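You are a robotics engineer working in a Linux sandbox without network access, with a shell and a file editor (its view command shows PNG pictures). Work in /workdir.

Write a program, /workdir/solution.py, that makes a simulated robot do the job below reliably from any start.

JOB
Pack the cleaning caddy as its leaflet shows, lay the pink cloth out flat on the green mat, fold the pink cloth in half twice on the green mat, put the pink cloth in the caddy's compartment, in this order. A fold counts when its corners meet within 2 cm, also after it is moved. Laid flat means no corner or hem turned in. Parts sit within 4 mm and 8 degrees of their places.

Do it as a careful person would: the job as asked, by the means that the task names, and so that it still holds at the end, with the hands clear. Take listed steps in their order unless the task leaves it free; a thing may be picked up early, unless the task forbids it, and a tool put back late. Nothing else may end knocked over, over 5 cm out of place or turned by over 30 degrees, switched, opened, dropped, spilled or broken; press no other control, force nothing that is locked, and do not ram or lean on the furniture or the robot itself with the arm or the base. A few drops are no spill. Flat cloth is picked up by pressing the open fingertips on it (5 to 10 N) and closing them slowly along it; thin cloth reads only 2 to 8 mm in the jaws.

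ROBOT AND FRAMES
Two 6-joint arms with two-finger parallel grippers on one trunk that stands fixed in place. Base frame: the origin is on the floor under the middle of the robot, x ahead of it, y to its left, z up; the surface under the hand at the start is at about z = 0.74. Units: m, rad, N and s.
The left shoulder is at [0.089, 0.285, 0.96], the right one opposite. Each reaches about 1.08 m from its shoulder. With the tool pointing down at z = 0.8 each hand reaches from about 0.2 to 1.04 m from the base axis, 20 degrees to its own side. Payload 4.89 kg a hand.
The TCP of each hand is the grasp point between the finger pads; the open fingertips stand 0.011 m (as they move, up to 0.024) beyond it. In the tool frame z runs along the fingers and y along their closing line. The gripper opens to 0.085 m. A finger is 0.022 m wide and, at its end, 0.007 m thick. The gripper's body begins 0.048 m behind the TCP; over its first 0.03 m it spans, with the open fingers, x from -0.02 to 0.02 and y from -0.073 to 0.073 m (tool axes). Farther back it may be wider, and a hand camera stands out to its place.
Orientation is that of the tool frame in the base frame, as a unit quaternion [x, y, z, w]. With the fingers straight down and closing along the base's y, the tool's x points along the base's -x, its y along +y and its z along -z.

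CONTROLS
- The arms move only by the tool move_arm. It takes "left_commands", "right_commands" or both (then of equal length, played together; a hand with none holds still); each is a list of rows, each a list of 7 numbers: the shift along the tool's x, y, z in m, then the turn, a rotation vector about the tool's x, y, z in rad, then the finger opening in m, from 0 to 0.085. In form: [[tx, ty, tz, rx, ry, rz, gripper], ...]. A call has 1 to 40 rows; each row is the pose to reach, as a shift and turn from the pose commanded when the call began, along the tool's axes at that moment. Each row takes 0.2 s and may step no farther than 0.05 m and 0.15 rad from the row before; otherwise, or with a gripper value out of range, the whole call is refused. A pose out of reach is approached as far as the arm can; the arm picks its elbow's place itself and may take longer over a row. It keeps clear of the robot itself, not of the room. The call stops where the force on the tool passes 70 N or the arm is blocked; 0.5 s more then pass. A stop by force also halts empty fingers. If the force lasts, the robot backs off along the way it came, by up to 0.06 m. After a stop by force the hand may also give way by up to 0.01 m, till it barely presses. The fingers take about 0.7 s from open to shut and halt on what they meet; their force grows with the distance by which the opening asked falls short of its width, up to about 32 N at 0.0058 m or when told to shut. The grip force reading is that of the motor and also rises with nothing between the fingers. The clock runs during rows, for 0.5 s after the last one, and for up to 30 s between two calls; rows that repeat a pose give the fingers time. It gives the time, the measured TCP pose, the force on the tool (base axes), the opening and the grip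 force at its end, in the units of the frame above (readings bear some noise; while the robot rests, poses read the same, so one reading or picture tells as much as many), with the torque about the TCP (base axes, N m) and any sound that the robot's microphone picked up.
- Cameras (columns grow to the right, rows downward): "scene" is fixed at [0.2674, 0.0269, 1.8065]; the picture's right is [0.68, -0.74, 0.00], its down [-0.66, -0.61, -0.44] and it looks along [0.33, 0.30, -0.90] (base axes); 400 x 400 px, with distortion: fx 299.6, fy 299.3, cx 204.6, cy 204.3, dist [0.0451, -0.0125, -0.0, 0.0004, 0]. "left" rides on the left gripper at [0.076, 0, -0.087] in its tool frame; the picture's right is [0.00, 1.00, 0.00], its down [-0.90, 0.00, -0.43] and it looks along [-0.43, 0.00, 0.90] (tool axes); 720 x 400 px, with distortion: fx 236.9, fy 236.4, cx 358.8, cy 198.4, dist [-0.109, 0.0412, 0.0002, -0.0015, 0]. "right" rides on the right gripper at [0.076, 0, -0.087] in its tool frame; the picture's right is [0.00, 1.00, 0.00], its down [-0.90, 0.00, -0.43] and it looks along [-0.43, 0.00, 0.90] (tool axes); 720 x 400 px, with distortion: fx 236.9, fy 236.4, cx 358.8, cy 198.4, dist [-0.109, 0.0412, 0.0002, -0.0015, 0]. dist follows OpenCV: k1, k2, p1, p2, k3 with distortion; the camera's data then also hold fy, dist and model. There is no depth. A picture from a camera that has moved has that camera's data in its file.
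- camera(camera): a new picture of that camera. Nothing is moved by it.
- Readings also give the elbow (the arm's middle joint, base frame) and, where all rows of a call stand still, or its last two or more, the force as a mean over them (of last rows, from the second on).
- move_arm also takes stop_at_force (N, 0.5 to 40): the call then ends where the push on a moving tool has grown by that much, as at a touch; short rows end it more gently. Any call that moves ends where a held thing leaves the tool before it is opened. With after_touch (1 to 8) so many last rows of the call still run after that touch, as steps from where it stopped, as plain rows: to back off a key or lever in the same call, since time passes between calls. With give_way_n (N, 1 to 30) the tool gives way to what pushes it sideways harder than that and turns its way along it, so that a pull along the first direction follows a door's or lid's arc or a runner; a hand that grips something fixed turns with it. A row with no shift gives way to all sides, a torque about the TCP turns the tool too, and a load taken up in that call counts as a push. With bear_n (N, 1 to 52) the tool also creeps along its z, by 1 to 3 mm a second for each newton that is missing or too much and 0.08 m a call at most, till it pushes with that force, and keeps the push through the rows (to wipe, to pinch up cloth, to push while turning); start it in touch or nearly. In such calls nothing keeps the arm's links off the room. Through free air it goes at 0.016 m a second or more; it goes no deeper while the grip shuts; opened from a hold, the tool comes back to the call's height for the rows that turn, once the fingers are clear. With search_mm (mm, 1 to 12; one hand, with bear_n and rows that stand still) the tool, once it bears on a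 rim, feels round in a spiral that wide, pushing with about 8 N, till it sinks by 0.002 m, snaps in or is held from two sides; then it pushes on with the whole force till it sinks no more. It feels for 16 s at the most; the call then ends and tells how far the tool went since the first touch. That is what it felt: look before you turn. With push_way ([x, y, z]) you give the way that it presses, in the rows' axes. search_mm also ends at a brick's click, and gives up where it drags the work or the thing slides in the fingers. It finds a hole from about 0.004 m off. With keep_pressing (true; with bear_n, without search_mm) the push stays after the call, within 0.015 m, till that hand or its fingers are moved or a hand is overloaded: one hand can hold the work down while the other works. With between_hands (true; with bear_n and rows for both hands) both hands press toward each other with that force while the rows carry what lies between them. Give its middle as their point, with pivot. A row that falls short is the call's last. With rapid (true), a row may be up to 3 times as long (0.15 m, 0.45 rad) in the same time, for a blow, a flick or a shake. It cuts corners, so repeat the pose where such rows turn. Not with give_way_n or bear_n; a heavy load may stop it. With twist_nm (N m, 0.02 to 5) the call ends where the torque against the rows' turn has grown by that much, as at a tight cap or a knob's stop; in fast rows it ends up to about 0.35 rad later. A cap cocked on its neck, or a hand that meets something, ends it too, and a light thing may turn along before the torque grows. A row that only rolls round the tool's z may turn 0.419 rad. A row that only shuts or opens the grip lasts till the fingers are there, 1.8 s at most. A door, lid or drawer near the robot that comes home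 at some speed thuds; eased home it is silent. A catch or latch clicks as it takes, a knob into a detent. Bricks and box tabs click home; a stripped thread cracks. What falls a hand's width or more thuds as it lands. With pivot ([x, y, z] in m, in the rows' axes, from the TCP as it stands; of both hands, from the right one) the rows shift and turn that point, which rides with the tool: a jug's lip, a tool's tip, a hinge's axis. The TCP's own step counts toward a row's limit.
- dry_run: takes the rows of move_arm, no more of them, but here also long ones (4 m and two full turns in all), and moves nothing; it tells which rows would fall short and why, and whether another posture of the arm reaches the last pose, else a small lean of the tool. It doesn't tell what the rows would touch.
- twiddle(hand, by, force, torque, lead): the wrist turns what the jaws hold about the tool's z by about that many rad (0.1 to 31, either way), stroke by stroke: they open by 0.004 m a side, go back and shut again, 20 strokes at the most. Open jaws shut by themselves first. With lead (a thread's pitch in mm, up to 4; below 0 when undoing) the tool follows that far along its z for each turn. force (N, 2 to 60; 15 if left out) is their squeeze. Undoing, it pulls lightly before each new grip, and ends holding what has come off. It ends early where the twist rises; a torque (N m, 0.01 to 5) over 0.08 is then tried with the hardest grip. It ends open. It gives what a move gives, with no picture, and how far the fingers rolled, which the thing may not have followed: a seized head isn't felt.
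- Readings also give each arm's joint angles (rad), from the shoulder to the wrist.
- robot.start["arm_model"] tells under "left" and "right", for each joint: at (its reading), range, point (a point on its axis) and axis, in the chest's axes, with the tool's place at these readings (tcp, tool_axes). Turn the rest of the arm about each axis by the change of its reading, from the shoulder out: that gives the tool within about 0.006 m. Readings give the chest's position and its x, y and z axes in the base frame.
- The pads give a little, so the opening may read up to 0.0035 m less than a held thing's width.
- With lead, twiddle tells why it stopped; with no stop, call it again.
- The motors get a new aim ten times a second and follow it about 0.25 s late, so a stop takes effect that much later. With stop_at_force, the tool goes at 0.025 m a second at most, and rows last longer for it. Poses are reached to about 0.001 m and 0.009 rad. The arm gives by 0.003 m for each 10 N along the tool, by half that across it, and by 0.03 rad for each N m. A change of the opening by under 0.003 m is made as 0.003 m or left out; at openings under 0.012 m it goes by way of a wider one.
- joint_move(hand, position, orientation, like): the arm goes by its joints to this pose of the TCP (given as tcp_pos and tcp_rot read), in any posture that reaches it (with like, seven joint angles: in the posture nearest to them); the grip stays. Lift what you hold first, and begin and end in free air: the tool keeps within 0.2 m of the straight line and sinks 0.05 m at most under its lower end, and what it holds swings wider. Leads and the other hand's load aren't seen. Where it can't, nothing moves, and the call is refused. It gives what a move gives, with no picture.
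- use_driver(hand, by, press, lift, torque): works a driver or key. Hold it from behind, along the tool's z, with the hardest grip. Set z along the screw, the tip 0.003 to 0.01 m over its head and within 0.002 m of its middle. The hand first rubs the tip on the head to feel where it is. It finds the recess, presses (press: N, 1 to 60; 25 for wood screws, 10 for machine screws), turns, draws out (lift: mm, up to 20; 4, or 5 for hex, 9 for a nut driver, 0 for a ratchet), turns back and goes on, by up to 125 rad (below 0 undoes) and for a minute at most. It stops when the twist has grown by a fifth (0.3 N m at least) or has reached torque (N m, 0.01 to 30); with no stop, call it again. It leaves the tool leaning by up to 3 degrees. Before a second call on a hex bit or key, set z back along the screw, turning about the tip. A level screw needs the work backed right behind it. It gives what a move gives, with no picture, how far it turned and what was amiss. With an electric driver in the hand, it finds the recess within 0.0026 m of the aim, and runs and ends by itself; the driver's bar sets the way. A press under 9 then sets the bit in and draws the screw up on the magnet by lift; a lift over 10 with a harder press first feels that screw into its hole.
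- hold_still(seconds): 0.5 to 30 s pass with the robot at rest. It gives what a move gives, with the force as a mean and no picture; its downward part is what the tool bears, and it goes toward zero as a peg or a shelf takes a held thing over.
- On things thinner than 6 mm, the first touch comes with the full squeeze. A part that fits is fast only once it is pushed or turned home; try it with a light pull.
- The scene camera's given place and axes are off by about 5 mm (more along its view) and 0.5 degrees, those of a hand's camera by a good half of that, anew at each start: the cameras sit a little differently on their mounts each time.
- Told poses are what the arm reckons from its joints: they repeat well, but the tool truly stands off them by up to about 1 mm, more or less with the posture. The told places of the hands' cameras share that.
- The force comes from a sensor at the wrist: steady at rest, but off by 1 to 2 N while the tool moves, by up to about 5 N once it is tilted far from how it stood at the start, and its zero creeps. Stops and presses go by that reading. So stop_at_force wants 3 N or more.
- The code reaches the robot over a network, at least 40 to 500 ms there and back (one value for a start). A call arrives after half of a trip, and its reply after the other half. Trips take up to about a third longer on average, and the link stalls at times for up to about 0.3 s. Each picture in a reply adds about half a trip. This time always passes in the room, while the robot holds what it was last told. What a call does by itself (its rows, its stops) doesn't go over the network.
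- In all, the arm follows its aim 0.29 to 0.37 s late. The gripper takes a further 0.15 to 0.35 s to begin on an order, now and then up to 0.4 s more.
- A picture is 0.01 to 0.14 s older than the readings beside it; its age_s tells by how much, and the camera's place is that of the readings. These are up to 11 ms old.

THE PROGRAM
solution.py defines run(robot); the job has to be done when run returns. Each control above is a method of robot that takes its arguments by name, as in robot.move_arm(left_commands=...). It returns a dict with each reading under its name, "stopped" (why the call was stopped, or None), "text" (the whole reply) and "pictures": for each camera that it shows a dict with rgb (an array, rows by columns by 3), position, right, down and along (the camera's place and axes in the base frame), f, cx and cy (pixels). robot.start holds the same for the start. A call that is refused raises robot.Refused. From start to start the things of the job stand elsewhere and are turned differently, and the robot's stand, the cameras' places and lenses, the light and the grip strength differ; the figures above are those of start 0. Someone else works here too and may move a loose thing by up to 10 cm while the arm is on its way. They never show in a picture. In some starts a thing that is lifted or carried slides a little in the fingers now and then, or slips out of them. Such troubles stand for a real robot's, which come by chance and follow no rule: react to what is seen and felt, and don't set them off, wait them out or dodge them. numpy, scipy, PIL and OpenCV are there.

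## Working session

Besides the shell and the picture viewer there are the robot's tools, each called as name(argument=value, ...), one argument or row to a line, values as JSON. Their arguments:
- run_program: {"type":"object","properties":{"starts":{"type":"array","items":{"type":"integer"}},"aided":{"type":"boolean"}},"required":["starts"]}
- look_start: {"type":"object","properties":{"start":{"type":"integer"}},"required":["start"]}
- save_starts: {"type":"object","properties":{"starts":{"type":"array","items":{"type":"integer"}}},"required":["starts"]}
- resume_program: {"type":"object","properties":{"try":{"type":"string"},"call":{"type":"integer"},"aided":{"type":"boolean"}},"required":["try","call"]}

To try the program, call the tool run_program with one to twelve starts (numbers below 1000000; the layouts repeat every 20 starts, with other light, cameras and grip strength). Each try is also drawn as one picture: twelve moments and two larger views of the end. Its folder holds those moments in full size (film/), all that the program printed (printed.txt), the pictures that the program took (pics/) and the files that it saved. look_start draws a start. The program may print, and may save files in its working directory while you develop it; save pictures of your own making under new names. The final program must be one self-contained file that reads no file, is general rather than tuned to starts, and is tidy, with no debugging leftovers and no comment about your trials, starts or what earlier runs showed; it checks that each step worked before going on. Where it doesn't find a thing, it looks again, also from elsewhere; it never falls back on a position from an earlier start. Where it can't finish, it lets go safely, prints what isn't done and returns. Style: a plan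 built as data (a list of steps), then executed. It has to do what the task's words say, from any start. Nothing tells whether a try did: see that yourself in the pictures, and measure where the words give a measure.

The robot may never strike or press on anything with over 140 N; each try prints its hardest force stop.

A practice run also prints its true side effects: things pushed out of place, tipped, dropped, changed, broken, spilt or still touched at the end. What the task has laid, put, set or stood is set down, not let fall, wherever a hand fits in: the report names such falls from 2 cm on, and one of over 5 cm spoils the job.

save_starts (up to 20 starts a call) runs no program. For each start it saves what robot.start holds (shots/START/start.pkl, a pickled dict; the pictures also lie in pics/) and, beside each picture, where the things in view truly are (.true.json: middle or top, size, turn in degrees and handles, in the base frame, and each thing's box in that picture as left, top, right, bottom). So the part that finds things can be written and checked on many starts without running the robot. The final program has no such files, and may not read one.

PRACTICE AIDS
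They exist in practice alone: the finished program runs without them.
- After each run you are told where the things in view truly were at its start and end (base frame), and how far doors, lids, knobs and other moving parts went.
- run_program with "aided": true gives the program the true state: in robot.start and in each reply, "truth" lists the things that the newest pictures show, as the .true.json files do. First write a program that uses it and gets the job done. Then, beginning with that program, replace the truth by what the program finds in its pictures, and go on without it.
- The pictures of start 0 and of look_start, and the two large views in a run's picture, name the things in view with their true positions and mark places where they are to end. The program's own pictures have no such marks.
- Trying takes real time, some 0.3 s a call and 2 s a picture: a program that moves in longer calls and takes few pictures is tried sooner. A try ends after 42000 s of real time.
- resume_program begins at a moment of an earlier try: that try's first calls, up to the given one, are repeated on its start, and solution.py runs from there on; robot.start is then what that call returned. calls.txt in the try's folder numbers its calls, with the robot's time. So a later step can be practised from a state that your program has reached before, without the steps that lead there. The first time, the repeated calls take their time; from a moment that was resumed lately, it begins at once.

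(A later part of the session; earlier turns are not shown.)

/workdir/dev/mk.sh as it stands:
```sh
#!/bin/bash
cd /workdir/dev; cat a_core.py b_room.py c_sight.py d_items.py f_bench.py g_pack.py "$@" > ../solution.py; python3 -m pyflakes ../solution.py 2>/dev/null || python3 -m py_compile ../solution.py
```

```bash
cd /workdir; cat dev/h_outline.py dev/i_cloth.py
```

```text
# ---------------------------------------------------------------- seeing the cloth

CLOTH = 0.294
CLOTH_PAINT = (332, 20, 0.25)
Tip = namedtuple('Tip', 'xy out angle')


def cloth_mask(view, points):
    red, green = view.colour[..., 0], view.colour[..., 1]
    near = cv2.dilate((view.paint(*CLOTH_PAINT) * view.clear > 0.5).astype(np.uint8), np.ones((5, 5)))
    return ndimage.binary_opening(view.sample((red - green) / (red + green) * near, points) > 0.12, iterations=2)


class Outline:
    """The cloth's outline at some height, as points 2 mm apart, counter-clockwise."""

    def __init__(self, view, grid, mask, z):
        line = ndimage.gaussian_filter1d(grid.outline(mask), 1.5, axis=0, mode='wrap')
        line = np.r_[line, line[:1]]
        run = np.r_[0, np.cumsum(np.linalg.norm(np.diff(line, axis=0), axis=1))]
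        self.line = np.stack([np.interp(np.arange(0, run[-1], 0.002), run, column) for column in line.T], 1)
        moments = cv2.moments((1000 * self.line).astype(np.float32))
        self.area = moments['m00'] / 1e6
        self.middle = np.array([moments['m10'], moments['m01']]) / moments['m00'] / 1000
        beyond = self.line + 0.008 * np.array([unit(p - self.middle) for p in self.line])
        self.whole = view.sample(view.clear, np.c_[beyond, np.full(len(beyond), z)][None]).min() > 0.5

    def tips(self):
        """The outline's convex bends, each with the direction it points in and the angle that it encloses."""
        def step(count):
            return np.roll(self.line, -count, 0)

        def enclosed(ahead, behind):
            return np.arctan2(cross2(ahead, behind), (ahead * behind).sum(1)) % (2 * np.pi)

        bend = enclosed(step(10) - self.line, step(-10) - self.line)
        ahead, behind = step(19) - step(3), step(-19) - step(-3)
        angle = enclosed(ahead, behind)
        peaks = np.flatnonzero((bend == ndimage.minimum_filter1d(bend, 17, mode='wrap')) & (bend < np.radians(152)))
        return [Tip(self.line[i], -unit(unit(ahead[i]) + unit(behind[i])), angle[i]) for i in peaks if angle[i] < np.radians(155)]

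    def frame(self):
        """The corners of the four-sided figure that fits the outline, and how far the two stray from each other."""
        corners = cv2.boxPoints(cv2.minAreaRect((1000 * self.line).astype(np.float32))).astype(float) / 1000
        if cross2(corners[1] - corners[0], corners[2] - corners[1]) < 0:
            corners = corners[::-1]
        for _ in range(2):
            borders = np.linspace(corners, np.roll(corners, -1, 0), 60)
            side = np.linalg.norm(self.line[:, None, None] - borders, axis=-1).min(1).argmin(1)
            if np.bincount(side, minlength=4).min() < 8:
                return corners, np.inf
            lines = [cv2.fitLine((1000 * self.line[side == k][3:-3]).astype(np.float32), cv2.DIST_HUBER, 0, 0.01, 0.01).reshape(2, 2)
                     for k in range(4)]
            corners = np.array([p + d * cross2(q - p, e) / (cross2(d, e) + 1e-9)
                                for (d, p), (e, q) in zip(lines[-1:] + lines, lines)], float) / 1000
        borders = np.linspace(corners, np.roll(corners, -1, 0), 100).reshape(-1, 2)
        gaps = np.linalg.norm(self.line[:, None] - borders, axis=-1)
        return corners, max(gaps.min(0).max(), gaps.min(1).max())


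def spot_cloth(view, z=MAT_Z + 0.003):
    grid = Grid(view.on_level(view.centre, z)[0], 0.42, 0.001)
    mask = cloth_mask(view, grid.points(z))
    if mask.sum() * grid.cell ** 2 < 0.005:
        return None
    return Outline(view, grid, mask, z)


def free_width(view, front, left):
    """Where the free stretch of mat that begins at `left` ends on the right."""
    grid = Grid((front + 0.19, left - 0.38), np.array([0.17, 0.18]), 0.002)
    points = grid.points(MAT_Z)
    free = (view.sample(view.paint(146, 28, 0.13), points) > 0.5) | ndimage.binary_dilation(cloth_mask(view, points), iterations=8)
    taken = ndimage.binary_opening(~free & (view.sample(view.clear, points) > 0.9), iterations=2).any(0)
    return np.max(grid.xy[0, taken, 1], initial=grid.low[1])


# ---------------------------------------------------------------- handling the cloth

Spot = namedtuple('Spot', 'xy yaw')


class Zone:
    """The free part of the mat, in which the cloth is worked."""

    def __init__(self, front, back, right, left):
        self.front, self.back, self.right, self.left = front, back, right, left
        self.middle = np.array([front + back, right + left]) / 2


def tip_pose(rig, hand, tip, turn, opening=0.0):
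    """The way point that has the fingertips at `tip`, with the tool leaned outward as far as the reach needs."""
    out = unit(at(tip[:2] - rig.arms[hand].points[0, :2], 0))
    turns = Rot.from_rotvec(np.arange(0, 0.9, 0.06)[:, None] * np.cross(out, UP)) * turn
    positions = tip - turns.apply(UP) * tip_reach(opening)
    best = int(np.argmax(rig.arms[hand].solve(positions + 0.008 * out, turns)[1]))
    return positions[best], turns[best], opening


def tip_of(rig, hand):
    return rig.position(hand) + rig.turn(hand).apply(UP) * tip_reach(rig.width(hand))


def leeway(bench, ways):
    """The least gap, to the room or between the arms, along these ways; negative if they leave the reach."""
    rig = bench.rig
    count = len(next(iter(ways.values())))
    poses = rig.trace({hand: ways.get(hand, [(rig.position(hand), None, None)] * count) for hand in HANDS}, step=0.06, spin=0.25)
    balls, gaps = [], []
    for hand, way in poses.items():
        centres, radii, reached = body_balls(rig, hand, np.array([p for p, _, _ in way[1:]]),
                                             Rot.concatenate([r for _, r, _ in way[1:]]), 0.04)
        balls.append((centres, radii))
        gaps.append(np.where(reached, bench.room.clearance(centres, radii) + 0.008, -1.0).min())
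    (left, left_radii), (right, right_radii) = balls
    return min(*gaps, (np.linalg.norm(left[:, :, None] - right[:, None], axis=-1) - left_radii[:, None] - right_radii).min())


def aside(bench, hand):
    """Where a hand waits, out of the other's way and view."""
    zone = bench.zone
    return at((zone.front - 0.02, zone.middle[1] + SIDE[hand] * 0.31), 1.06), down(), OPEN


def see_cloth(bench, above=None, height=0.3, z=MAT_Z + 0.003):
    """The cloth's whole outline: from straight `above` a point if one is given, else from over the zone."""
    rig, zone = bench.rig, bench.zone
    overall = np.array([zone.front + 0.11, zone.middle[1]])
    eyes = [] if above is None else [(above, height, -0.15)]
    eyes += [(overall + shift, 0.46, 0.0) for shift in ((0, 0), (-0.08, 0), (0.1, 0), (0, 0.22), (0, -0.15))]
    for xy, rise, pitch in eyes:
        turn = down(0, pitch)
        tcp = at(xy, MAT_Z + rise) - turn.apply(CAMERA)
        way = tip_pose(rig, 'left', tcp + turn.apply(UP) * tip_reach(OPEN), turn, OPEN)
        level = {hand: (at(rig.position(hand), max(rig.position(hand)[2], 0.9)), None, None) for hand in HANDS}
        rig.follow({'left': [level['left'], way], 'right': [level['right'], aside(bench, 'right')]})
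        bench.view = bench.look()
        outline = spot_cloth(bench.view, z)
        record(bench, outline)
        if outline and outline.whole:
            return outline
    raise Trouble('the cloth is not to be seen whole')


def pinch_way(spot, opening):
    return [(at(spot.xy, MAT_Z + rise + tip_reach(opening)), down(spot.yaw), opening) for rise in (0.11, 0.022, 0.007)]


def holding(rig, hands):
    return [hand for hand in hands if 0.0012 < rig.width(hand) < 0.025]


def pinch(bench, ways, opening):
    """Leads the hands down their ways and pinches the cloth up under those that get to it. Tells whether all did."""
    rig = bench.rig
    hands = [hand for hand, way in ways.items() if way[-1][0][2] < MAT_Z + 0.05]
    stopped = rig.follow(ways)
    if not stopped:
        rig.fingers(hands, [opening] * 3 + list(np.arange(opening - 0.01, 0.011, -0.009)) + [0, 0], bear_n=7)
        if len(holding(rig, hands)) == len(hands):
            return True
    let_go(rig, hands)
    return False


def let_go(rig, hands, opening=0.04):
    rig.fingers(hands, [opening])
    rig.follow({hand: [(rig.position(hand) - 0.07 * rig.turn(hand).apply(UP), None, None)] for hand in hands})


def laying_way(rig, hand, end, way, yaw, length, drag, lean=0.0):
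    """Way points that lay a cloth, hanging `length` below the fingertips, out behind them as they go along `way` to `end`."""
    stations = ((length + drag + 0.015, length + 0.025, 0), (length + drag - 0.01, length - 0.005, 0),
                (length + drag - 0.07, length - 0.04, 0), (0, 0.014 if lean else 0.007, lean))
    axis = np.cross(UP, at(way, 0))
    return [tip_pose(rig, hand, at(end - back * way, MAT_Z + rise), Rot.from_rotvec(tilt * axis) * down(yaw))
            for back, rise, tilt in stations]


def set_down(bench, hands):
    """Lowers what the hands still hold of the cloth onto the middle of the zone and lets go."""
    rig = bench.rig
    hands = holding(rig, hands)
    if len(hands) == 1:
        rig.follow({OTHER[hands[0]]: [aside(bench, OTHER[hands[0]])]})
    if hands:
        ways = {}
        for hand in hands:
            xy, turn = bench.zone.middle + [0, SIDE[hand] * 0.1], down(yaw_of(rig.turn(hand)))
            ways[hand] = [tip_pose(rig, hand, at(xy, z), turn) for z in (max(tip_of(rig, hand)[2], MAT_Z + 0.15), MAT_Z + 0.025)]
        rig.follow(ways)
        let_go(rig, hands)


def carry(bench, ways, **options):
    """Moves the hands that hold the cloth; if it slips from one, what is left is set down."""
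    stopped = bench.rig.follow(ways, **options)
    if len(holding(bench.rig, ways)) < len(ways) or (stopped and 'stop_at_force' not in options):
        set_down(bench, ways)
        raise Trouble('the cloth has slipped from the fingers')


def inside(tip):
    """Where to pinch the cloth at a tip."""
    return tip.xy - tip.out * np.interp(np.degrees(tip.angle), [100, 140], [0.028, 0.02])


def wrist_allows(hand, *yaws):
    return all(-2.9 < SIDE[hand] * yaw < 2.45 for yaw in yaws)


def plan_trail(bench, tip):
    """How one hand can lift the cloth by this tip and trail it out across the zone, or None."""
    rig, zone, plans = bench.rig, bench.zone, []
    for hand, flip in itertools.product(HANDS, (0, np.pi)):
        spot = Spot(inside(tip), wrap(angle_of(tip.out) + flip))
        end = np.array([zone.front + 0.27, (zone.left - 0.06) if hand == 'left' else (zone.right + 0.07)])
        way = unit([0.2, SIDE[hand] * 0.38])
        yaw = wrap(angle_of(way) + flip)
        if wrist_allows(hand, spot.yaw, yaw):
            down_way = {hand: pinch_way(spot, 0.04), OTHER[hand]: [aside(bench, OTHER[hand])] * 3}
            lay = laying_way(rig, hand, end, way, yaw, 0.37, 0.0)
            lift = [tip_pose(rig, hand, at(spot.xy + share * (zone.middle - spot.xy), MAT_Z + rise), down(spot.yaw + share * (yaw - spot.yaw)))
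                    for share, rise in ((0, 0.05), (0.9, 0.36))] + lay[:1]
            gap = leeway(bench, {hand: down_way[hand] + lift + lay[1:], OTHER[hand]: down_way[OTHER[hand]][:1] * 9})
            if gap > 0:
                plans.append((min(gap, 0.01) - 0.002 * (abs(spot.yaw) + abs(yaw - spot.yaw)), hand, down_way, lift, lay[1:], end))
    return max(plans, key=lambda plan: plan[0])[1:] if plans else None


def trail(bench, hand, down_way, lift, lay, end):
    """Lets the cloth hang from one hand and lays it out. Returns where it was let go."""
    if not pinch(bench, down_way, 0.04):
        raise Trouble('the fingers have missed the cloth')
    carry(bench, {hand: lift}, step=0.04, rest=5)
    carry(bench, {hand: lay}, step=0.03)
    let_go(bench.rig, [hand])
    return [end]


def plan_spread(bench, outline, first, second):
    """How both hands can lift the cloth by these two tips and turn it to face the robot, or None."""
    rig, zone, plans = bench.rig, bench.zone, []
    for tips in (dict(zip(HANDS, pair)) for pair in ((first, second), (second, first))):
        places = {hand: inside(tips[hand]) for hand in HANDS}
        chord, middle = places['left'] - places['right'], (places['left'] + places['right']) / 2
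        swing, span = wrap(np.pi / 2 - angle_of(chord)), max(np.linalg.norm(chord) - 0.03, 0.17)
        way = np.sign(cross2(chord, outline.middle - middle))
        if abs(swing) > 2.2:
            continue
        for flips in itertools.product((0, np.pi), repeat=2):
            spots, yaws = {}, {}
            for hand, flip in zip(HANDS, flips):
                out = angle_of(tips[hand].out)
                spots[hand] = Spot(places[hand], wrap(out + flip))
                yaws[hand] = spots[hand].yaw + swing + wrap(SIDE[hand] * (2 - way) * np.pi / 4 - out - swing)
            if not all(wrist_allows(hand, spots[hand].yaw, yaws[hand]) for hand in HANDS):
                continue
            down_way, lift = {hand: pinch_way(spots[hand], 0.04) for hand in HANDS}, {hand: [] for hand in HANDS}
            for hand, (share, rise) in itertools.product(HANDS, ((0, 0.05), (0.25, 0.15), (0.6, 0.26), (1, 0.33))):
                xy = (middle + share * (zone.middle - [0.05, 0] - middle)
                      + SIDE[hand] * heading(angle_of(chord) + share * swing) * (span + (0.02 if not share else 0)) / 2)
                lift[hand].append(tip_pose(rig, hand, at(xy, MAT_Z + rise), down(spots[hand].yaw + share * (yaws[hand] - spots[hand].yaw))))
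            gap = leeway(bench, {hand: down_way[hand] + lift[hand] for hand in HANDS})
            if gap > 0:
                effort = abs(swing) + 0.5 * sum(abs(spots[hand].yaw) + abs(yaws[hand]) for hand in HANDS) - 1.5 * way
                plans.append((min(gap, 0.01) - 0.002 * effort, down_way, lift, yaws, way))
    return max(plans, key=lambda plan: plan[0])[1:] if plans else None


def spread(bench, down_way, lift, yaws, way):
    """Holds the cloth up taut between both hands, shakes it out and lays it down. Returns where it was let go."""
    rig, zone = bench.rig, bench.zone
    if not pinch(bench, down_way, 0.04):
        raise Trouble('the fingers have missed the cloth')
    carry(bench, lift, step=0.04)
    carry(bench, {hand: [(np.array([x, zone.middle[1] + SIDE[hand] * 0.2, z]), None, None)]
                  for hand in HANDS for x, _, z in [rig.position(hand)]}, step=0.0025, stop_at_force=4)
    half = np.linalg.norm(tip_of(rig, 'left') - tip_of(rig, 'right')) / 2 - 0.004
    log('   span %.3f way %d' % (2 * half + 0.008, way))
    eased = {hand: np.array([x, zone.middle[1] + SIDE[hand] * half, z]) for hand in HANDS for x, _, z in [rig.position(hand)]}
    carry(bench, {hand: [(eased[hand] + [shift, 0, 0], None, None) for shift in (0, 0.07, -0.07, -0.07, 0.07, 0.07, -0.07, -0.07, 0)]
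                  for hand in HANDS}, step=0.149, rapid=True)
    ends = {hand: zone.middle + [way * 0.13, SIDE[hand] * half] for hand in HANDS}
    lay = {hand: laying_way(rig, hand, ends[hand], np.array([way, 0]), yaws[hand], 0.275, 0.025) for hand in HANDS}
    carry(bench, {hand: lay[hand][:1] for hand in HANDS}, step=0.03, rest=6)
    carry(bench, {hand: lay[hand][1:] for hand in HANDS}, step=0.03)
    if VARIANT % 2:
        rig.follow({hand: [(rig.position(hand) - 0.0055 * UP, None, None)] for hand in HANDS})
        rig.fingers(HANDS, [0.012, 0.02, 0.03])
    let_go(rig, HANDS)
    return list(ends.values())


def lies_flat(outline):
    corners, stray = outline.frame()
    sides = np.linalg.norm(corners - np.roll(corners, 1, 0), axis=1)
    log('   flat? sides', sides.round(3), 'stray %.3f area %.3f' % (stray, outline.area / CLOTH ** 2))
    return stray < 0.012 and np.abs(sides - CLOTH).max() < 0.015


def corner_beliefs(outline, tips, released, trusted):
    """How surely each tip is one of the cloth's own corners: by its angle, and by how the cloth last hung."""
    beliefs = np.array([0.75 * np.exp(-((np.degrees(tip.angle) - 88) / 22) ** 2) for tip in tips])
    places = np.array([tip.xy for tip in tips])
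    if released:
        offsets = places - released[0]
        drops = np.linalg.norm(offsets, axis=1) if len(released) == 1 else np.abs(cross2(unit(released[1] - released[0]), offsets))
        beliefs[np.argmax(drops)] += 0.45
        for place, trust in zip(released, trusted):
            distances = np.linalg.norm(places - place, axis=1)
            if distances.min() < 0.06:
                beliefs[np.argmin(distances)] += 0.45 * (trust > 0.6 or drops.max() > 0.37) - 0.2 * (trust < 0.35)
    return np.clip(beliefs, 0, 1.2)


def next_move(bench, outline, tips, beliefs, afresh):
    """The most promising move that the arms can make: (routine, its plan, the beliefs in the tips that it takes)."""
    choices = []
    for i, tip in enumerate(tips):
        choices.append((0.2 * beliefs[i] + 0.8 * np.linalg.norm(tip.xy - outline.middle) - 0.02 * tip.angle, (i,)))
        for j, other in enumerate(tips):
            span = np.linalg.norm(tip.xy - other.xy)
            if not afresh and i < j and 0.23 < span < 0.32 and min(beliefs[i], beliefs[j]) > 0.45:
                choices.append((1.2 + beliefs[i] * beliefs[j] - 6 * abs(span - CLOTH + 0.005), (i, j)))
            if not afresh and beliefs[i] > 0.6 and 0.26 < span < 0.37:
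                choices.append((0.5 + 0.4 * beliefs[i] - 2 * abs(span - 0.315) - 0.03 * other.angle, (i, j)))
    for score, taken in sorted(choices, reverse=True):
        chosen = [tips[i] for i in taken]
        plan = plan_trail(bench, *chosen) if len(taken) == 1 else plan_spread(bench, outline, *chosen)
        if plan:
            note_choice(bench, tips, beliefs, taken, score)
            if len(taken) == 1:
                return trail, plan, [beliefs[taken[0]]]
            order = sorted(taken, key=lambda i: np.linalg.norm(tips[i].xy - plan[0]['left'][0][0][:2]))
            return spread, plan, [beliefs[i] for i in order]
    raise Trouble('no part of the cloth is within reach')


def find_zone(bench):
    """Measures the free stretch of mat beside the caddy."""
    front, left = bench.corner[0], bench.caddy.place([[-0.1, -0.165], [0.1, -0.165]])[:, 1].min()
    bench.zone = Zone(front, front + 0.36, left - 0.46, left)
    see_cloth(bench)
    bench.zone = Zone(front, front + 0.36, min(free_width(bench.view, front, left), left - 0.4), left)
    log('zone', vars(bench.zone))


def lay_flat(bench):
    released, trusted, best_area, stale = [], [], 0.0, 0
    for _ in range(ROUNDS):
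        outline = see_cloth(bench)
        if lies_flat(outline):
            return
        stale = 0 if outline.area > 1.05 * best_area else stale + 1
        best_area = max(best_area, outline.area)
        afresh = stale >= 3 and outline.area < 0.8 * CLOTH ** 2
        if afresh:
            best_area = 0.0
        tips = outline.tips()
        routine, plan, trusted = next_move(bench, outline, tips, corner_beliefs(outline, tips, released, trusted), afresh)
        try:
            released = routine(bench, *plan)
        except Trouble as trouble:
            log('TROUBLE', trouble)
            released = []
    raise Trouble('the cloth does not come to lie flat')
```

```bash
cd /workdir; cat dev/j_fold.py dev/z_debug.py dev/r2.py dev/r2b.py dev/snaps.py dev/off.py dev/notes.py dev/mont.py
```

```text
# ---------------------------------------------------------------- folding and stowing

def framed(outline, toward):
    """The fitted corners, so ordered that the last two lie toward this direction, and how far the outline strays."""
    corners, stray = outline.frame()
    first = np.argmin((corners + np.roll(corners, -1, 0)) @ toward)
    return np.roll(corners, -first, 0), stray


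def check_folded(outline, toward, length, width):
    corners, stray = framed(outline, toward)
    sides = np.linalg.norm(corners - np.roll(corners, -1, 0), axis=1)
    log('   folded? sides', sides.round(4), 'stray %.4f' % stray)
    if stray > 0.02 or np.abs(sides - [width, length, width, length]).max() > 0.025:
        raise Trouble('the fold is not neat')


def drape(bench, spots, way, shift, opening):
    """Pinches the cloth up along its middle line, so that its halves hang together, and lays them down along `way`."""
    rig = bench.rig
    ways = {hand: pinch_way(spots[hand], opening) if hand in spots else [aside(bench, hand)] * 3 for hand in HANDS}
    if leeway(bench, ways) < 0:
        raise Trouble('the middle of the cloth is out of reach')
    if not pinch(bench, ways, opening):
        raise Trouble('the fingers have missed the cloth')
    show(bench, 'pinched')
    lay = {hand: laying_way(rig, hand, spot.xy + shift, way, spot.yaw, 0.145, 0.02, lean=0.5) for hand, spot in spots.items()}
    carry(bench, {hand: [tip_pose(rig, hand, at(spot.xy, MAT_Z + 0.17), down(spot.yaw)), lay[hand][0]] for hand, spot in spots.items()},
          step=0.03, rest=4)
    show(bench, 'hang')
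    carry(bench, {hand: lay[hand][1:] for hand in spots}, step=0.025, rest=1)
    let_go(rig, list(spots), 0.03)
    show(bench, 'folded')


def fold_once(bench):
    ahead = np.array([1.0, 0.0])
    corners, _ = framed(see_cloth(bench, bench.zone.middle, 0.4), ahead)
    way = unit(corners[2] + corners[3] - corners[0] - corners[1])
    middles = {'left': (corners[0] + corners[3]) / 2, 'right': (corners[1] + corners[2]) / 2}
    across = unit(middles['left'] - middles['right'])
    spots = {hand: Spot(middles[hand] - 0.018 * SIDE[hand] * across - 0.0015 * way, angle_of(SIDE[hand] * across)) for hand in HANDS}
    drape(bench, spots, way, bench.zone.middle + 0.05 * way - corners.mean(0), 0.04)
    bench.cloth = see_cloth(bench, bench.zone.middle - 0.015 * way, 0.26, MAT_Z + 0.005)
    check_folded(bench.cloth, ahead, CLOTH / 2, CLOTH)


def fold_again(bench):
    leftward = np.array([0.0, 1.0])
    corners, _ = framed(bench.cloth, leftward)
    way = unit(corners[2] + corners[3] - corners[0] - corners[1])
    spot = Spot(corners.mean(0) - 0.001 * way, angle_of(way) - np.pi / 2)
    drape(bench, {'left': spot}, way, 0.07 * way, 0.05)
    bench.cloth = see_cloth(bench, spot.xy + 0.01 * way, 0.2, MAT_Z + 0.009)
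    check_folded(bench.cloth, leftward, CLOTH / 2, CLOTH / 2)


def stow(bench):
    """Bites the folded cloth at its last fold, with the hand aslant, and lays it into the compartment."""
    rig = bench.rig
    corners, _ = framed(bench.cloth, np.array([0.0, 1.0]))
    edge, yaw, lean = (corners[2] + corners[3]) / 2, angle_of(corners[2] - corners[3]), 0.7
    out = heading(yaw + np.pi / 2)
    turn = Rot.from_rotvec(lean * np.cross(UP, at(out, 0))) * down(yaw)

    def bite(back, opening, rise=0.0):
        lower_tip = at(edge + back * out, MAT_Z + 0.002 + 0.007 * np.sin(lean) + rise)
        return lower_tip - turn.apply([0, opening / 2, tip_reach(opening)]), turn, opening

    travel(rig, bench.room, 'left', *bite(0.02, 0.05, 0.06))
    rig.follow({'left': [bite(0.015, 0.05), bite(0.002, 0.05)]})
    rig.follow({'left': [bite(0.002 - 0.02 * t, 0.05 - 0.034 * t) for t in np.linspace(0, 1, 9)[1:]]})
    rig.fingers(['left'], [0.01, 0, 0])
    show(bench, 'bitten')
    if not holding(rig, ['left']):
        let_go(rig, ['left'])
        raise Trouble('the fingers have missed the cloth')
    carry(bench, {'left': [tip_pose(rig, 'left', at(edge - back * out, MAT_Z + rise), down(yaw)) for back, rise in ((0.05, 0.1), (0.08, 0.18))]},
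          step=0.02)
    show(bench, 'up')
    caddy = bench.caddy
    way, middle = -heading(caddy.yaw), caddy.place(Caddy.COMPARTMENT)
    upright = down(caddy.yaw + np.pi / 2)
    leaning = Rot.from_rotvec(0.4 * np.cross(UP, at(way, 0))) * upright
    lay = [tip_pose(rig, 'left', at(middle + ahead * way, Caddy.FLOOR_Z + rise), turn)
           for ahead, rise, turn in ((-0.075, 0.175, upright), (-0.075, 0.135, upright), (-0.033, 0.108, upright), (0.058, 0.017, leaning))]
    carry(bench, {'left': lay[:1]}, step=0.03, rest=4)
    show(bench, 'over')
    carry(bench, {'left': lay[1:]}, step=0.02, rest=1)
    let_go(rig, ['left'], 0.03)
    show(bench, 'stowed')
    outline = see_cloth(bench, middle, 0.27, Caddy.FLOOR_Z + 0.009)
    check_folded(outline, way, CLOTH / 2, CLOTH / 2)
    log('   in caddy', np.abs(caddy.own(outline.line) - Caddy.COMPARTMENT).max(0), outline.middle - middle)

# ---------------------------------------------------------------- debugging aids
import time, pickle
MODEL = {'left': {'at': [-0.21502, -0.09809, 0.0, 1.86785, 1.77238, 1.56957, -0.21433], 'range': [[-2.96706, 2.96706], [-1.65806, 1.95477], [0.0, 0.0], [0.03491, 2.86234], [-1.15192, 4.76475], [-2.96706, 2.96706], [-3.05433, 3.05433]], 'point': [[0.06, 0.42, 0.0], [0.0894, 0.2852, 0.0], [0.0894, 0.2852, 0.0], [0.0208, 0.4043, 0.423], [0.3962, 0.4863, 0.3455], [0.4233, 0.3622, 0.3455], [0.5213, 0.3835, 0.2458]], 'axis': [[0.0, 0.0, -1.0], [-0.2133, 0.977, 0.0], [0.0, 0.0, 0.0], [-0.2133, 0.977, 0.0], [0.2133, -0.977, 0.0], [0.977, 0.2133, 0.0029], [-0.003, 0.0006, 1.0]], 'slides': [False, False, False, False, False, False, False], 'tcp': [0.5218, 0.3834, 0.1038], 'tool_axes': [[-1.0, -0.0007, -0.003], [-0.0007, 1.0, -0.0006], [0.003, -0.0006, -1.0]]}, 'right': {'at': [0.47578, 0.366, 0.0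, 1.45491, 1.82143, 1.57097, 0.47543], 'range': [[-2.96706, 2.96706], [-1.65806, 1.95477], [0.0, 0.0], [0.03491, 2.86234], [-1.15192, 4.76475], [-2.96706, 2.96706], [-3.05433, 3.05433]], 'point': [[0.06, -0.42, 0.0], [-0.0032, -0.2973, 0.0], [-0.0032, -0.2973, 0.0], [0.192, -0.3441, 0.3968], [0.5296, -0.1702, 0.2998], [0.4715, -0.0573, 0.2998], [0.5604, -0.0115, 0.1998]], 'axis': [[0.0, 0.0, 1.0], [-0.458, 0.8889, 0.0], [0.0, 0.0, 0.0], [-0.458, 0.8889, 0.0], [0.458, -0.8889, 0.0], [-0.8889, -0.458, -0.0005], [0.0005, 0.0, -1.0]], 'slides': [False, False, False, False, False, False, False], 'tcp': [0.5605, -0.0115, 0.0578], 'tool_axes': [[-1.0, -0.0003, -0.0005], [-0.0003, 1.0, 0.0], [0.0005, 0.0, -1.0]]}}
_LOG = open('log.txt', 'w', buffering=1)
def log(*a): print(*a, file=_LOG)
class Spy:
    def __init__(s, robot):
        s._r = robot; s.start = robot.start; s.Refused = robot.Refused; s.truth = {t['name']: t for t in robot.start.get('truth') or []}; s.n = 0; s.clock = 0
        s.resumed = 'arm_model' not in s.start
        if 'left_tcp_pos' not in s.start: s.start = s.hold_still(seconds=0.5)
        s.start = dict(s.start); s.start.setdefault('arm_model', MODEL)
    def __getattr__(s, name):
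        f = getattr(s._r, name)
        def call(**kw):
            t = time.time(); r = f(**kw); s.n += 1
            for x in r.get('truth') or []: s.truth[x['name']] = x
            if 'clock' in r:
                s.clock = r['clock']
                hs = [h for h in HANDS if h + '_commands' in kw or kw.get('hand') == h] or HANDS
                log('#%d t=%.1f' % (s.n, r['clock']), *['%s%s F%s w%.4f' % (h[0], r[h + '_tcp_pos'], r[h + '_contact_force'], r[h + '_grip_width']) for h in hs],
                      *['%s=%s' % (k, v) for k, v in kw.items() if 'commands' not in k and k != 'push_way'], ('STOP ' + r['stopped'][:150]) if r['stopped'] else '', *[l for l in r['text'].split('\n') if 'sound' in l or 'heard' in l or 'felt' in l], '(%.0fs)' % (time.time() - t))
            elif name == 'camera':
                c = [x for x in r.get('truth') or [] if x['name'] == 'pink cloth']
                log('#%d pic %s' % (s.n, kw['camera']), *(['cloth', c[0]['own_corners'], 'open', c[0]['lies_open'], 'top', c[0]['top_z']] if c and SHOW_CLOTH[0] else []))
            return r
        return call
SHOW_CLOTH = [True]
SHOT = [0]; RECORDS = []; VARIANT = 0; ROUNDS = 10
def truth_corners(bench):
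    c = bench.rig.robot.truth.get('pink cloth')
    return (np.array(c['own_corners']), c['lies_open']) if c else (np.zeros((4, 3)), 0)
def show(bench, text):
    c, o = truth_corners(bench); d = lambda i, j: int(round(1000 * float(np.linalg.norm(c[i] - c[j]))))
    log('   TRUE', text, c.round(3).tolist(), '01', d(0, 1), '23', d(2, 3), '03', d(0, 3), '12', d(1, 2), '02', d(0, 2), '13', d(1, 3), 'open', o)
def draw(bench, marks=(), text=''):
    view = bench.view; mid = view.on_level(view.centre, MAT_Z)[0] if view.position[2] < 1.08 else bench.zone.middle
    g = Grid(mid, 0.26, 0.001)
    im = (np.clip(view.sample(view.colour, g.points(MAT_Z + 0.002)) * 1.25, 0, 1) * 255).astype(np.uint8)[:, :, ::-1].copy()
    px = lambda p: tuple(int(round(v)) for v in ((np.asarray(p)[:2] - g.low) / g.cell)[::-1])
    for i, p in enumerate(truth_corners(bench)[0]):
        cv2.circle(im, px(view.on_level(view.project(p), MAT_Z)[0]), 6, [(255, 0, 0), (0, 255, 255), (255, 255, 0), (0, 0, 0)][i], 2)
    for p in marks: cv2.drawMarker(im, px(p), (255, 255, 255), cv2.MARKER_TILTED_CROSS, 16, 2)
    im = im[::-1, ::-1].copy()
    cv2.putText(im, '%d o%.2f %s' % (bench.rig.robot.n, truth_corners(bench)[1], text), (4, 26), 0, 0.9, (0, 255, 255), 2)
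    cv2.imwrite('snap_%02d.jpg' % SHOT[0], im)
def record(bench, outline):
    SHOT[0] += 1; draw(bench); v = bench.view; rig = bench.rig
    RECORDS.append(dict(n=rig.robot.n, pic=dict(rgb=v.rgb, position=v.position, right=v.axes[:, 0], down=v.axes[:, 1], along=v.axes[:, 2], f=v.focal[0], fy=v.focal[1], cx=v.centre[0], cy=v.centre[1], dist=v.dist),
                        tcp=rig.position('left'), quat=rig.turn('left').as_quat(), width=rig.width('left'), truth=rig.robot.truth.get('pink cloth'), zone=vars(bench.zone)))
    pickle.dump(RECORDS, open('cloth.pkl', 'wb')); show(bench, 'seen %d' % SHOT[0])
def note_choice(bench, tips, beliefs, taken, score):
    draw(bench, [tips[i].xy for i in taken], 's%.2f' % score)
    RECORDS[-1].update(taken=taken, beliefs=beliefs, tips=[tuple(t) for t in tips]); c = truth_corners(bench)[0]
    log('   CHOICE', taken, round(score, 2), *['%s%d/%.2f/%dmm' % ('*' * (i in taken), np.degrees(t.angle), beliefs[i], 1000 * np.linalg.norm(c[:, :2] - t.xy, axis=1).min()) for i, t in enumerate(tips)])
def run(robot):
    global VARIANT
    robot = Spy(robot); rig = Rig(robot); SHOW_CLOTH[0] = False
    bench = Bench(rig); VARIANT = int(np.asarray(robot.start['pictures']['left']['rgb']).sum()) % 4; log('VARIANT', VARIANT)
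    survey(bench)
    for item in ITEMS:
        for k in range(3):
            try:
                log('== pack', item.name); pack(bench, item); break
            except Trouble as e:
                log('TROUBLE', e); print('TROUBLE', e)
    for step in (find_zone, lay_flat, fold_once, fold_again, stow):
        try: log('==', step.__name__); step(bench)
        except Trouble as e: log('TROUBLE', e); print('TROUBLE', step.__name__, e); break
    print('clock', robot.clock)
def run(robot):
    global VARIANT
    robot = Spy(robot); rig = Rig(robot); SHOW_CLOTH[0] = False; VARIANT = 1
    bench = Bench(rig); bench.corner = np.array([0.457, 0.677]); bench.room = Room(0.698, 0.85); bench.room.things['caddy'] = Caddy((0.711, 0.485), 0)
    for item in ITEMS: bench.room.things[item.name] = bench.seat_of(item); bench.packed.add(item.name)
    for step in (find_zone, lay_flat, fold_once, fold_again, stow):
        try: log('==', step.__name__); step(bench)
        except Trouble as e: log('TROUBLE', e); print('TROUBLE', step.__name__, e); break
    print('clock', robot.clock)
import sys,glob,cv2,numpy as np
# usage: snaps.py size maxcols dir...
size=int(sys.argv[1]); mc=int(sys.argv[2]); rows=[]
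for d in sys.argv[3:]:
    ims=[cv2.resize(cv2.imread(f),(size,size),interpolation=cv2.INTER_AREA) for f in sorted(glob.glob(d+'/**/snap_*.jpg',recursive=True))]
    for im in ims: cv2.putText(im,d.split('/')[-1],(4,size-6),0,0.45,(255,255,255),1)
    rows+=[ims[i:i+mc] for i in range(0,len(ims),mc)]
n=max(map(len,rows))
cv2.imwrite('/workdir/my/a.png',np.vstack([np.hstack(r+[np.zeros((size,size,3),np.uint8)]*(n-len(r))) for r in rows]))
import sys,pickle,glob
def use(*names):
    g=sys._getframe(1).f_globals
    for n in names: exec(compile(open(f'/workdir/dev/{n}.py').read(),n,'exec'),g)
def notes(pat='runs/01[78]_start*'):
    for d in sorted(glob.glob('/workdir/'+pat)):
        N=pickle.load(open(d+'/notes.pkl','rb'))
        if len(N)>3: yield d.split('/')[-1],N
import sys,pickle,cv2,numpy as np
# usage: notes.py run cols scale filter...
N=pickle.load(open(sys.argv[1]+'/notes.pkl','rb')); cols=int(sys.argv[2]); sc=float(sys.argv[3])
ims=[]
for tag,pic,*_ in N:
    if any(f in tag for f in sys.argv[4:]):
        im=np.ascontiguousarray(cv2.rotate(np.asarray(pic['rgb'])[:,:,::-1],cv2.ROTATE_180)[:,140:580]); cv2.putText(im,tag,(5,390),0,0.6,(0,255,255),2); ims.append(im)
while len(ims)%cols: ims.append(np.zeros_like(ims[0]))
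cv2.imwrite('/workdir/my/a.png',cv2.resize(np.vstack([np.hstack(ims[i:i+cols]) for i in range(0,len(ims),cols)]),None,fx=sc,fy=sc,interpolation=cv2.INTER_AREA))
import sys,glob,cv2,numpy as np,os
# usage: mont.py rundir [cols] [scale] [first] [last] [filter]
d=sys.argv[1]; cols=int(sys.argv[2]) if len(sys.argv)>2 else 3; sc=float(sys.argv[3]) if len(sys.argv)>3 else 0.9
fs=sorted(f for f in glob.glob(d+'/pics/*.png') if not os.path.basename(f).startswith('000'))
if len(sys.argv)>6: fs=[f for f in fs if sys.argv[6] in os.path.basename(f)]
if len(sys.argv)>5: fs=fs[int(sys.argv[4]):int(sys.argv[5]) or None]
ims=[]
for f in fs:
    im=cv2.imread(f)
    if 'scene' not in f: im=cv2.rotate(im,cv2.ROTATE_180)
    t=np.zeros((400,720,3),np.uint8); t[:,:im.shape[1]]=im
    cv2.putText(t,os.path.basename(f),(5,390),0,0.7,(0,255,255),2); ims.append(t)
while len(ims)%cols: ims.append(np.zeros_like(ims[0]))
cv2.imwrite('/workdir/my/a.png',cv2.resize(np.vstack([np.hstack(ims[i:i+cols]) for i in range(0,len(ims),cols)]),None,fx=sc,fy=sc,interpolation=cv2.INTER_AREA))
```

```bash
cd /workdir; dev/mk.sh h_outline.py i_cloth.py j_fold.py z_debug.py r2b.py; wc -l solution.py; tail -3 runs/019_start104/calls.txt | cut -c1-200
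```

```text
1414 solution.py
112 197.9 s camera
113 200.0 s move_arm
114 200.0 s camera
```

resume_program(
  try="runs/019_start104",
  call=114,
  aided=true,
)

```text
start 104: the program ran to its end; ended at 532 s after 101 calls; force stops 0; side effects: none; picture: runs/020_start104/film.png
truly, at the start (base frame, m): alcohol bottle middle [0.559, 0.608, 0.789], turned 175.0 degrees; contact cleaner can middle [0.557, 0.214, 0.792], turned 102.0 degrees; swab tube middle [0.552, 0.507, 0.785], turned -143.0 degrees; flux pen middle [0.533, 0.439, 0.799], turned -90.0 degrees; grease pot middle [0.47, 0.279, 0.765], turned -25.0 degrees; solder tube middle [0.494, 0.394, 0.783], turned 7.0 degrees; pink cloth middle [0.723, 0.134, 0.76], its own corners [[0.692, 0.104, 0.741], [0.652, 0.162, 0.764], [0.644, 0.14, 0.766], [0.844, 0.056, 0.741]], 24% lying open; green mat top [0.798, 0.038, 0.74], turned 90.0 degrees; caddy's compartment top [0.71, 0.423, 0.745], turned 90.0 degrees; direction contact pad middle [0.523, -0.2, 0.75], turned -90.0 degrees; cleaning caddy middle [0.71, 0.485, 0.755], turned -90.0 degrees; direction key middle [0.713, -0.215, 0.747], turned -90.0 degrees; front shell middle [0.613, -0.265, 0.752], turned -90.0 degrees; button contact pad middle [0.523, -0.275, 0.75], turned -90.0 degrees; menu key middle [0.773, -0.165, 0.747], turned -90.0 degrees; menu key middle [0.773, -0.215, 0.747], turned -90.0 degrees
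truly, at the end (base frame, m): alcohol bottle middle [0.778, 0.615, 0.794], turned 174.0 degrees; contact cleaner can middle [0.778, 0.558, 0.797], turned 101.0 degrees; swab tube middle [0.712, 0.615, 0.79], turned 106.0 degrees; flux pen middle [0.711, 0.556, 0.804], turned -90.0 degrees; grease pot middle [0.646, 0.615, 0.77], turned -26.0 degrees; solder tube middle [0.646, 0.557, 0.788], turned 6.0 degrees; pink cloth middle [0.58, 0.044, 0.748], its own corners [[0.482, -0.05, 0.741], [0.748, -0.049, 0.741], [0.489, -0.034, 0.745], [0.497, 0.216, 0.741]], 45% lying open; green mat top [0.798, 0.038, 0.74], turned 90.0 degrees; caddy's compartment top [0.711, 0.423, 0.745], turned 90.0 degrees; direction contact pad middle [0.523, -0.2, 0.75], turned -90.0 degrees; button contact pad middle [0.523, -0.275, 0.75], turned -90.0 degrees; front shell middle [0.613, -0.265, 0.752], turned -90.0 degrees; direction key middle [0.713, -0.215, 0.747], turned -90.0 degrees; menu key middle [0.773, -0.165, 0.747], turned -90.0 degrees; menu contact pad middle [0.523, -0.345, 0.75], turned -90.0 degrees; menu key middle [0.773, -0.215, 0.747], turned -90.0 degrees
TROUBLE lay_flat the cloth does not come to lie flat
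clock 532.1
```

```bash
cd /workdir; grep -v '^#' runs/020_start104/log.txt | cut -c1-260; python3 dev/snaps.py 380 4 runs/020_start104
```

```text
== find_zone
   TRUE seen 1 [[0.692, 0.104, 0.741], [0.652, 0.162, 0.764], [0.644, 0.14, 0.766], [0.844, 0.056, 0.741]] 01 74 23 218 03 159 12 23 02 65 13 221 open 0.24
zone {'front': np.float64(0.457), 'back': np.float64(0.817), 'right': np.float64(-0.15800000000000003), 'left': np.float64(0.31999999999999995), 'middle': array([0.637, 0.081])}
== lay_flat
   TRUE seen 2 [[0.692, 0.104, 0.741], [0.652, 0.162, 0.764], [0.644, 0.14, 0.766], [0.844, 0.056, 0.741]] 01 74 23 218 03 159 12 23 02 65 13 221 open 0.24
   flat? sides [0.167 0.222 0.048 0.228] stray 0.042 area 0.232
   CHOICE (3,) 0.22 128/0.03/33mm 122/0.07/34mm 136/0.01/45mm *89/0.74/4mm 100/0.55/29mm 95/0.66/76mm 141/0.00/6mm
   TRUE seen 3 [[0.643, 0.069, 0.749], [0.614, 0.055, 0.741], [0.683, 0.149, 0.741], [0.744, 0.222, 0.744]] 01 33 23 95 03 183 12 117 02 90 13 212 open 0.4
   flat? sides [0.23  0.196 0.271 0.145] stray 0.060 area 0.397
   CHOICE (0, 2) 1.71 *121/0.53/53mm 130/0.02/62mm *76/1.03/46mm 131/0.01/100mm
   span 0.266 way 1
   TRUE seen 4 [[0.591, 0.033, 0.741], [0.741, -0.072, 0.741], [0.709, 0.134, 0.741], [0.747, 0.221, 0.741]] 01 183 23 95 03 244 12 208 02 155 13 293 open 0.48
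   flat? sides [0.192 0.244 0.333 0.115] stray 0.015 area 0.481
   CHOICE (0, 2) 1.94 *94/1.14/2mm 71/0.43/51mm *93/0.71/54mm 139/0.45/6mm 136/0.01/53mm
   span 0.253 way -1
   TRUE seen 5 [[0.482, -0.066, 0.741], [0.747, 0.042, 0.753], [0.654, 0.134, 0.741], [0.488, 0.167, 0.741]] 01 286 23 169 03 233 12 131 02 264 13 288 open 0.63
   flat? sides [0.286 0.297 0.195 0.175] stray 0.021 area 0.617
   CHOICE (0, 1) 2.58 *89/1.19/4mm *90/1.19/2mm 106/0.38/76mm 46/0.47/49mm
TROUBLE the fingers have missed the cloth
   TRUE seen 6 [[0.481, -0.065, 0.741], [0.75, 0.033, 0.751], [0.656, 0.129, 0.741], [0.489, 0.164, 0.741]] 01 286 23 171 03 229 12 135 02 261 13 292 open 0.65
   flat? sides [0.188 0.277 0.301 0.197] stray 0.018 area 0.634
   CHOICE (0, 1) 1.63 *78/0.63/2mm *91/0.73/2mm 104/0.42/78mm 58/0.12/50mm
TROUBLE the fingers have missed the cloth
   TRUE seen 7 [[0.487, -0.063, 0.741], [0.752, 0.025, 0.752], [0.663, 0.124, 0.741], [0.486, 0.16, 0.741]] 01 279 23 181 03 223 12 134 02 257 13 298 open 0.64
   flat? sides [0.203 0.272 0.292 0.192] stray 0.016 area 0.636
   CHOICE (0, 1) 1.59 *78/0.62/3mm *85/0.74/2mm 102/0.50/79mm 67/0.31/51mm
TROUBLE the fingers have missed the cloth
   TRUE seen 8 [[0.491, -0.063, 0.741], [0.751, 0.014, 0.75], [0.666, 0.118, 0.741], [0.485, 0.158, 0.741]] 01 271 23 185 03 221 12 135 02 252 13 303 open 0.64
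   flat? sides [0.21  0.274 0.283 0.191] stray 0.014 area 0.639
   CHOICE (1,) 0.25 74/0.52/5mm *82/0.71/3mm 102/0.48/79mm 71/0.43/49mm
   TRUE seen 9 [[0.64, 0.072, 0.748], [0.735, -0.112, 0.744], [0.633, 0.076, 0.741], [0.565, 0.211, 0.772]] 01 207 23 154 03 160 12 214 02 11 13 366 open 0.51
   flat? sides [0.21  0.304 0.187 0.267] stray 0.051 area 0.505
   CHOICE (0, 2) 0.64 *67/0.75/0mm 116/0.14/99mm *113/0.64/2mm
   span 0.389 way 1
   TRUE seen 10 [[0.621, 0.084, 0.741], [0.778, -0.139, 0.749], [0.641, 0.081, 0.741], [0.819, 0.167, 0.741]] 01 273 23 198 03 215 12 259 02 20 13 309 open 0.46
   flat? sides [0.147 0.13  0.351 0.27 ] stray 0.028 area 0.461
   CHOICE (0, 3) 1.72 *55/0.54/1mm 101/0.53/47mm 103/0.45/4mm *91/1.18/3mm
   span 0.228 way -1
   TRUE seen 11 [[0.486, 0.215, 0.741], [0.496, -0.052, 0.741], [0.503, 0.207, 0.741], [0.764, 0.202, 0.759]] 01 267 23 262 03 279 12 259 02 19 13 370 open 0.47
   flat? sides [0.268 0.171 0.21  0.292] stray 0.012 area 0.457
   CHOICE (1, 2) 1.66 24/0.00/4mm *52/0.50/3mm *77/1.05/5mm
   span 0.231 way -1
TROUBLE the cloth does not come to lie flat
```

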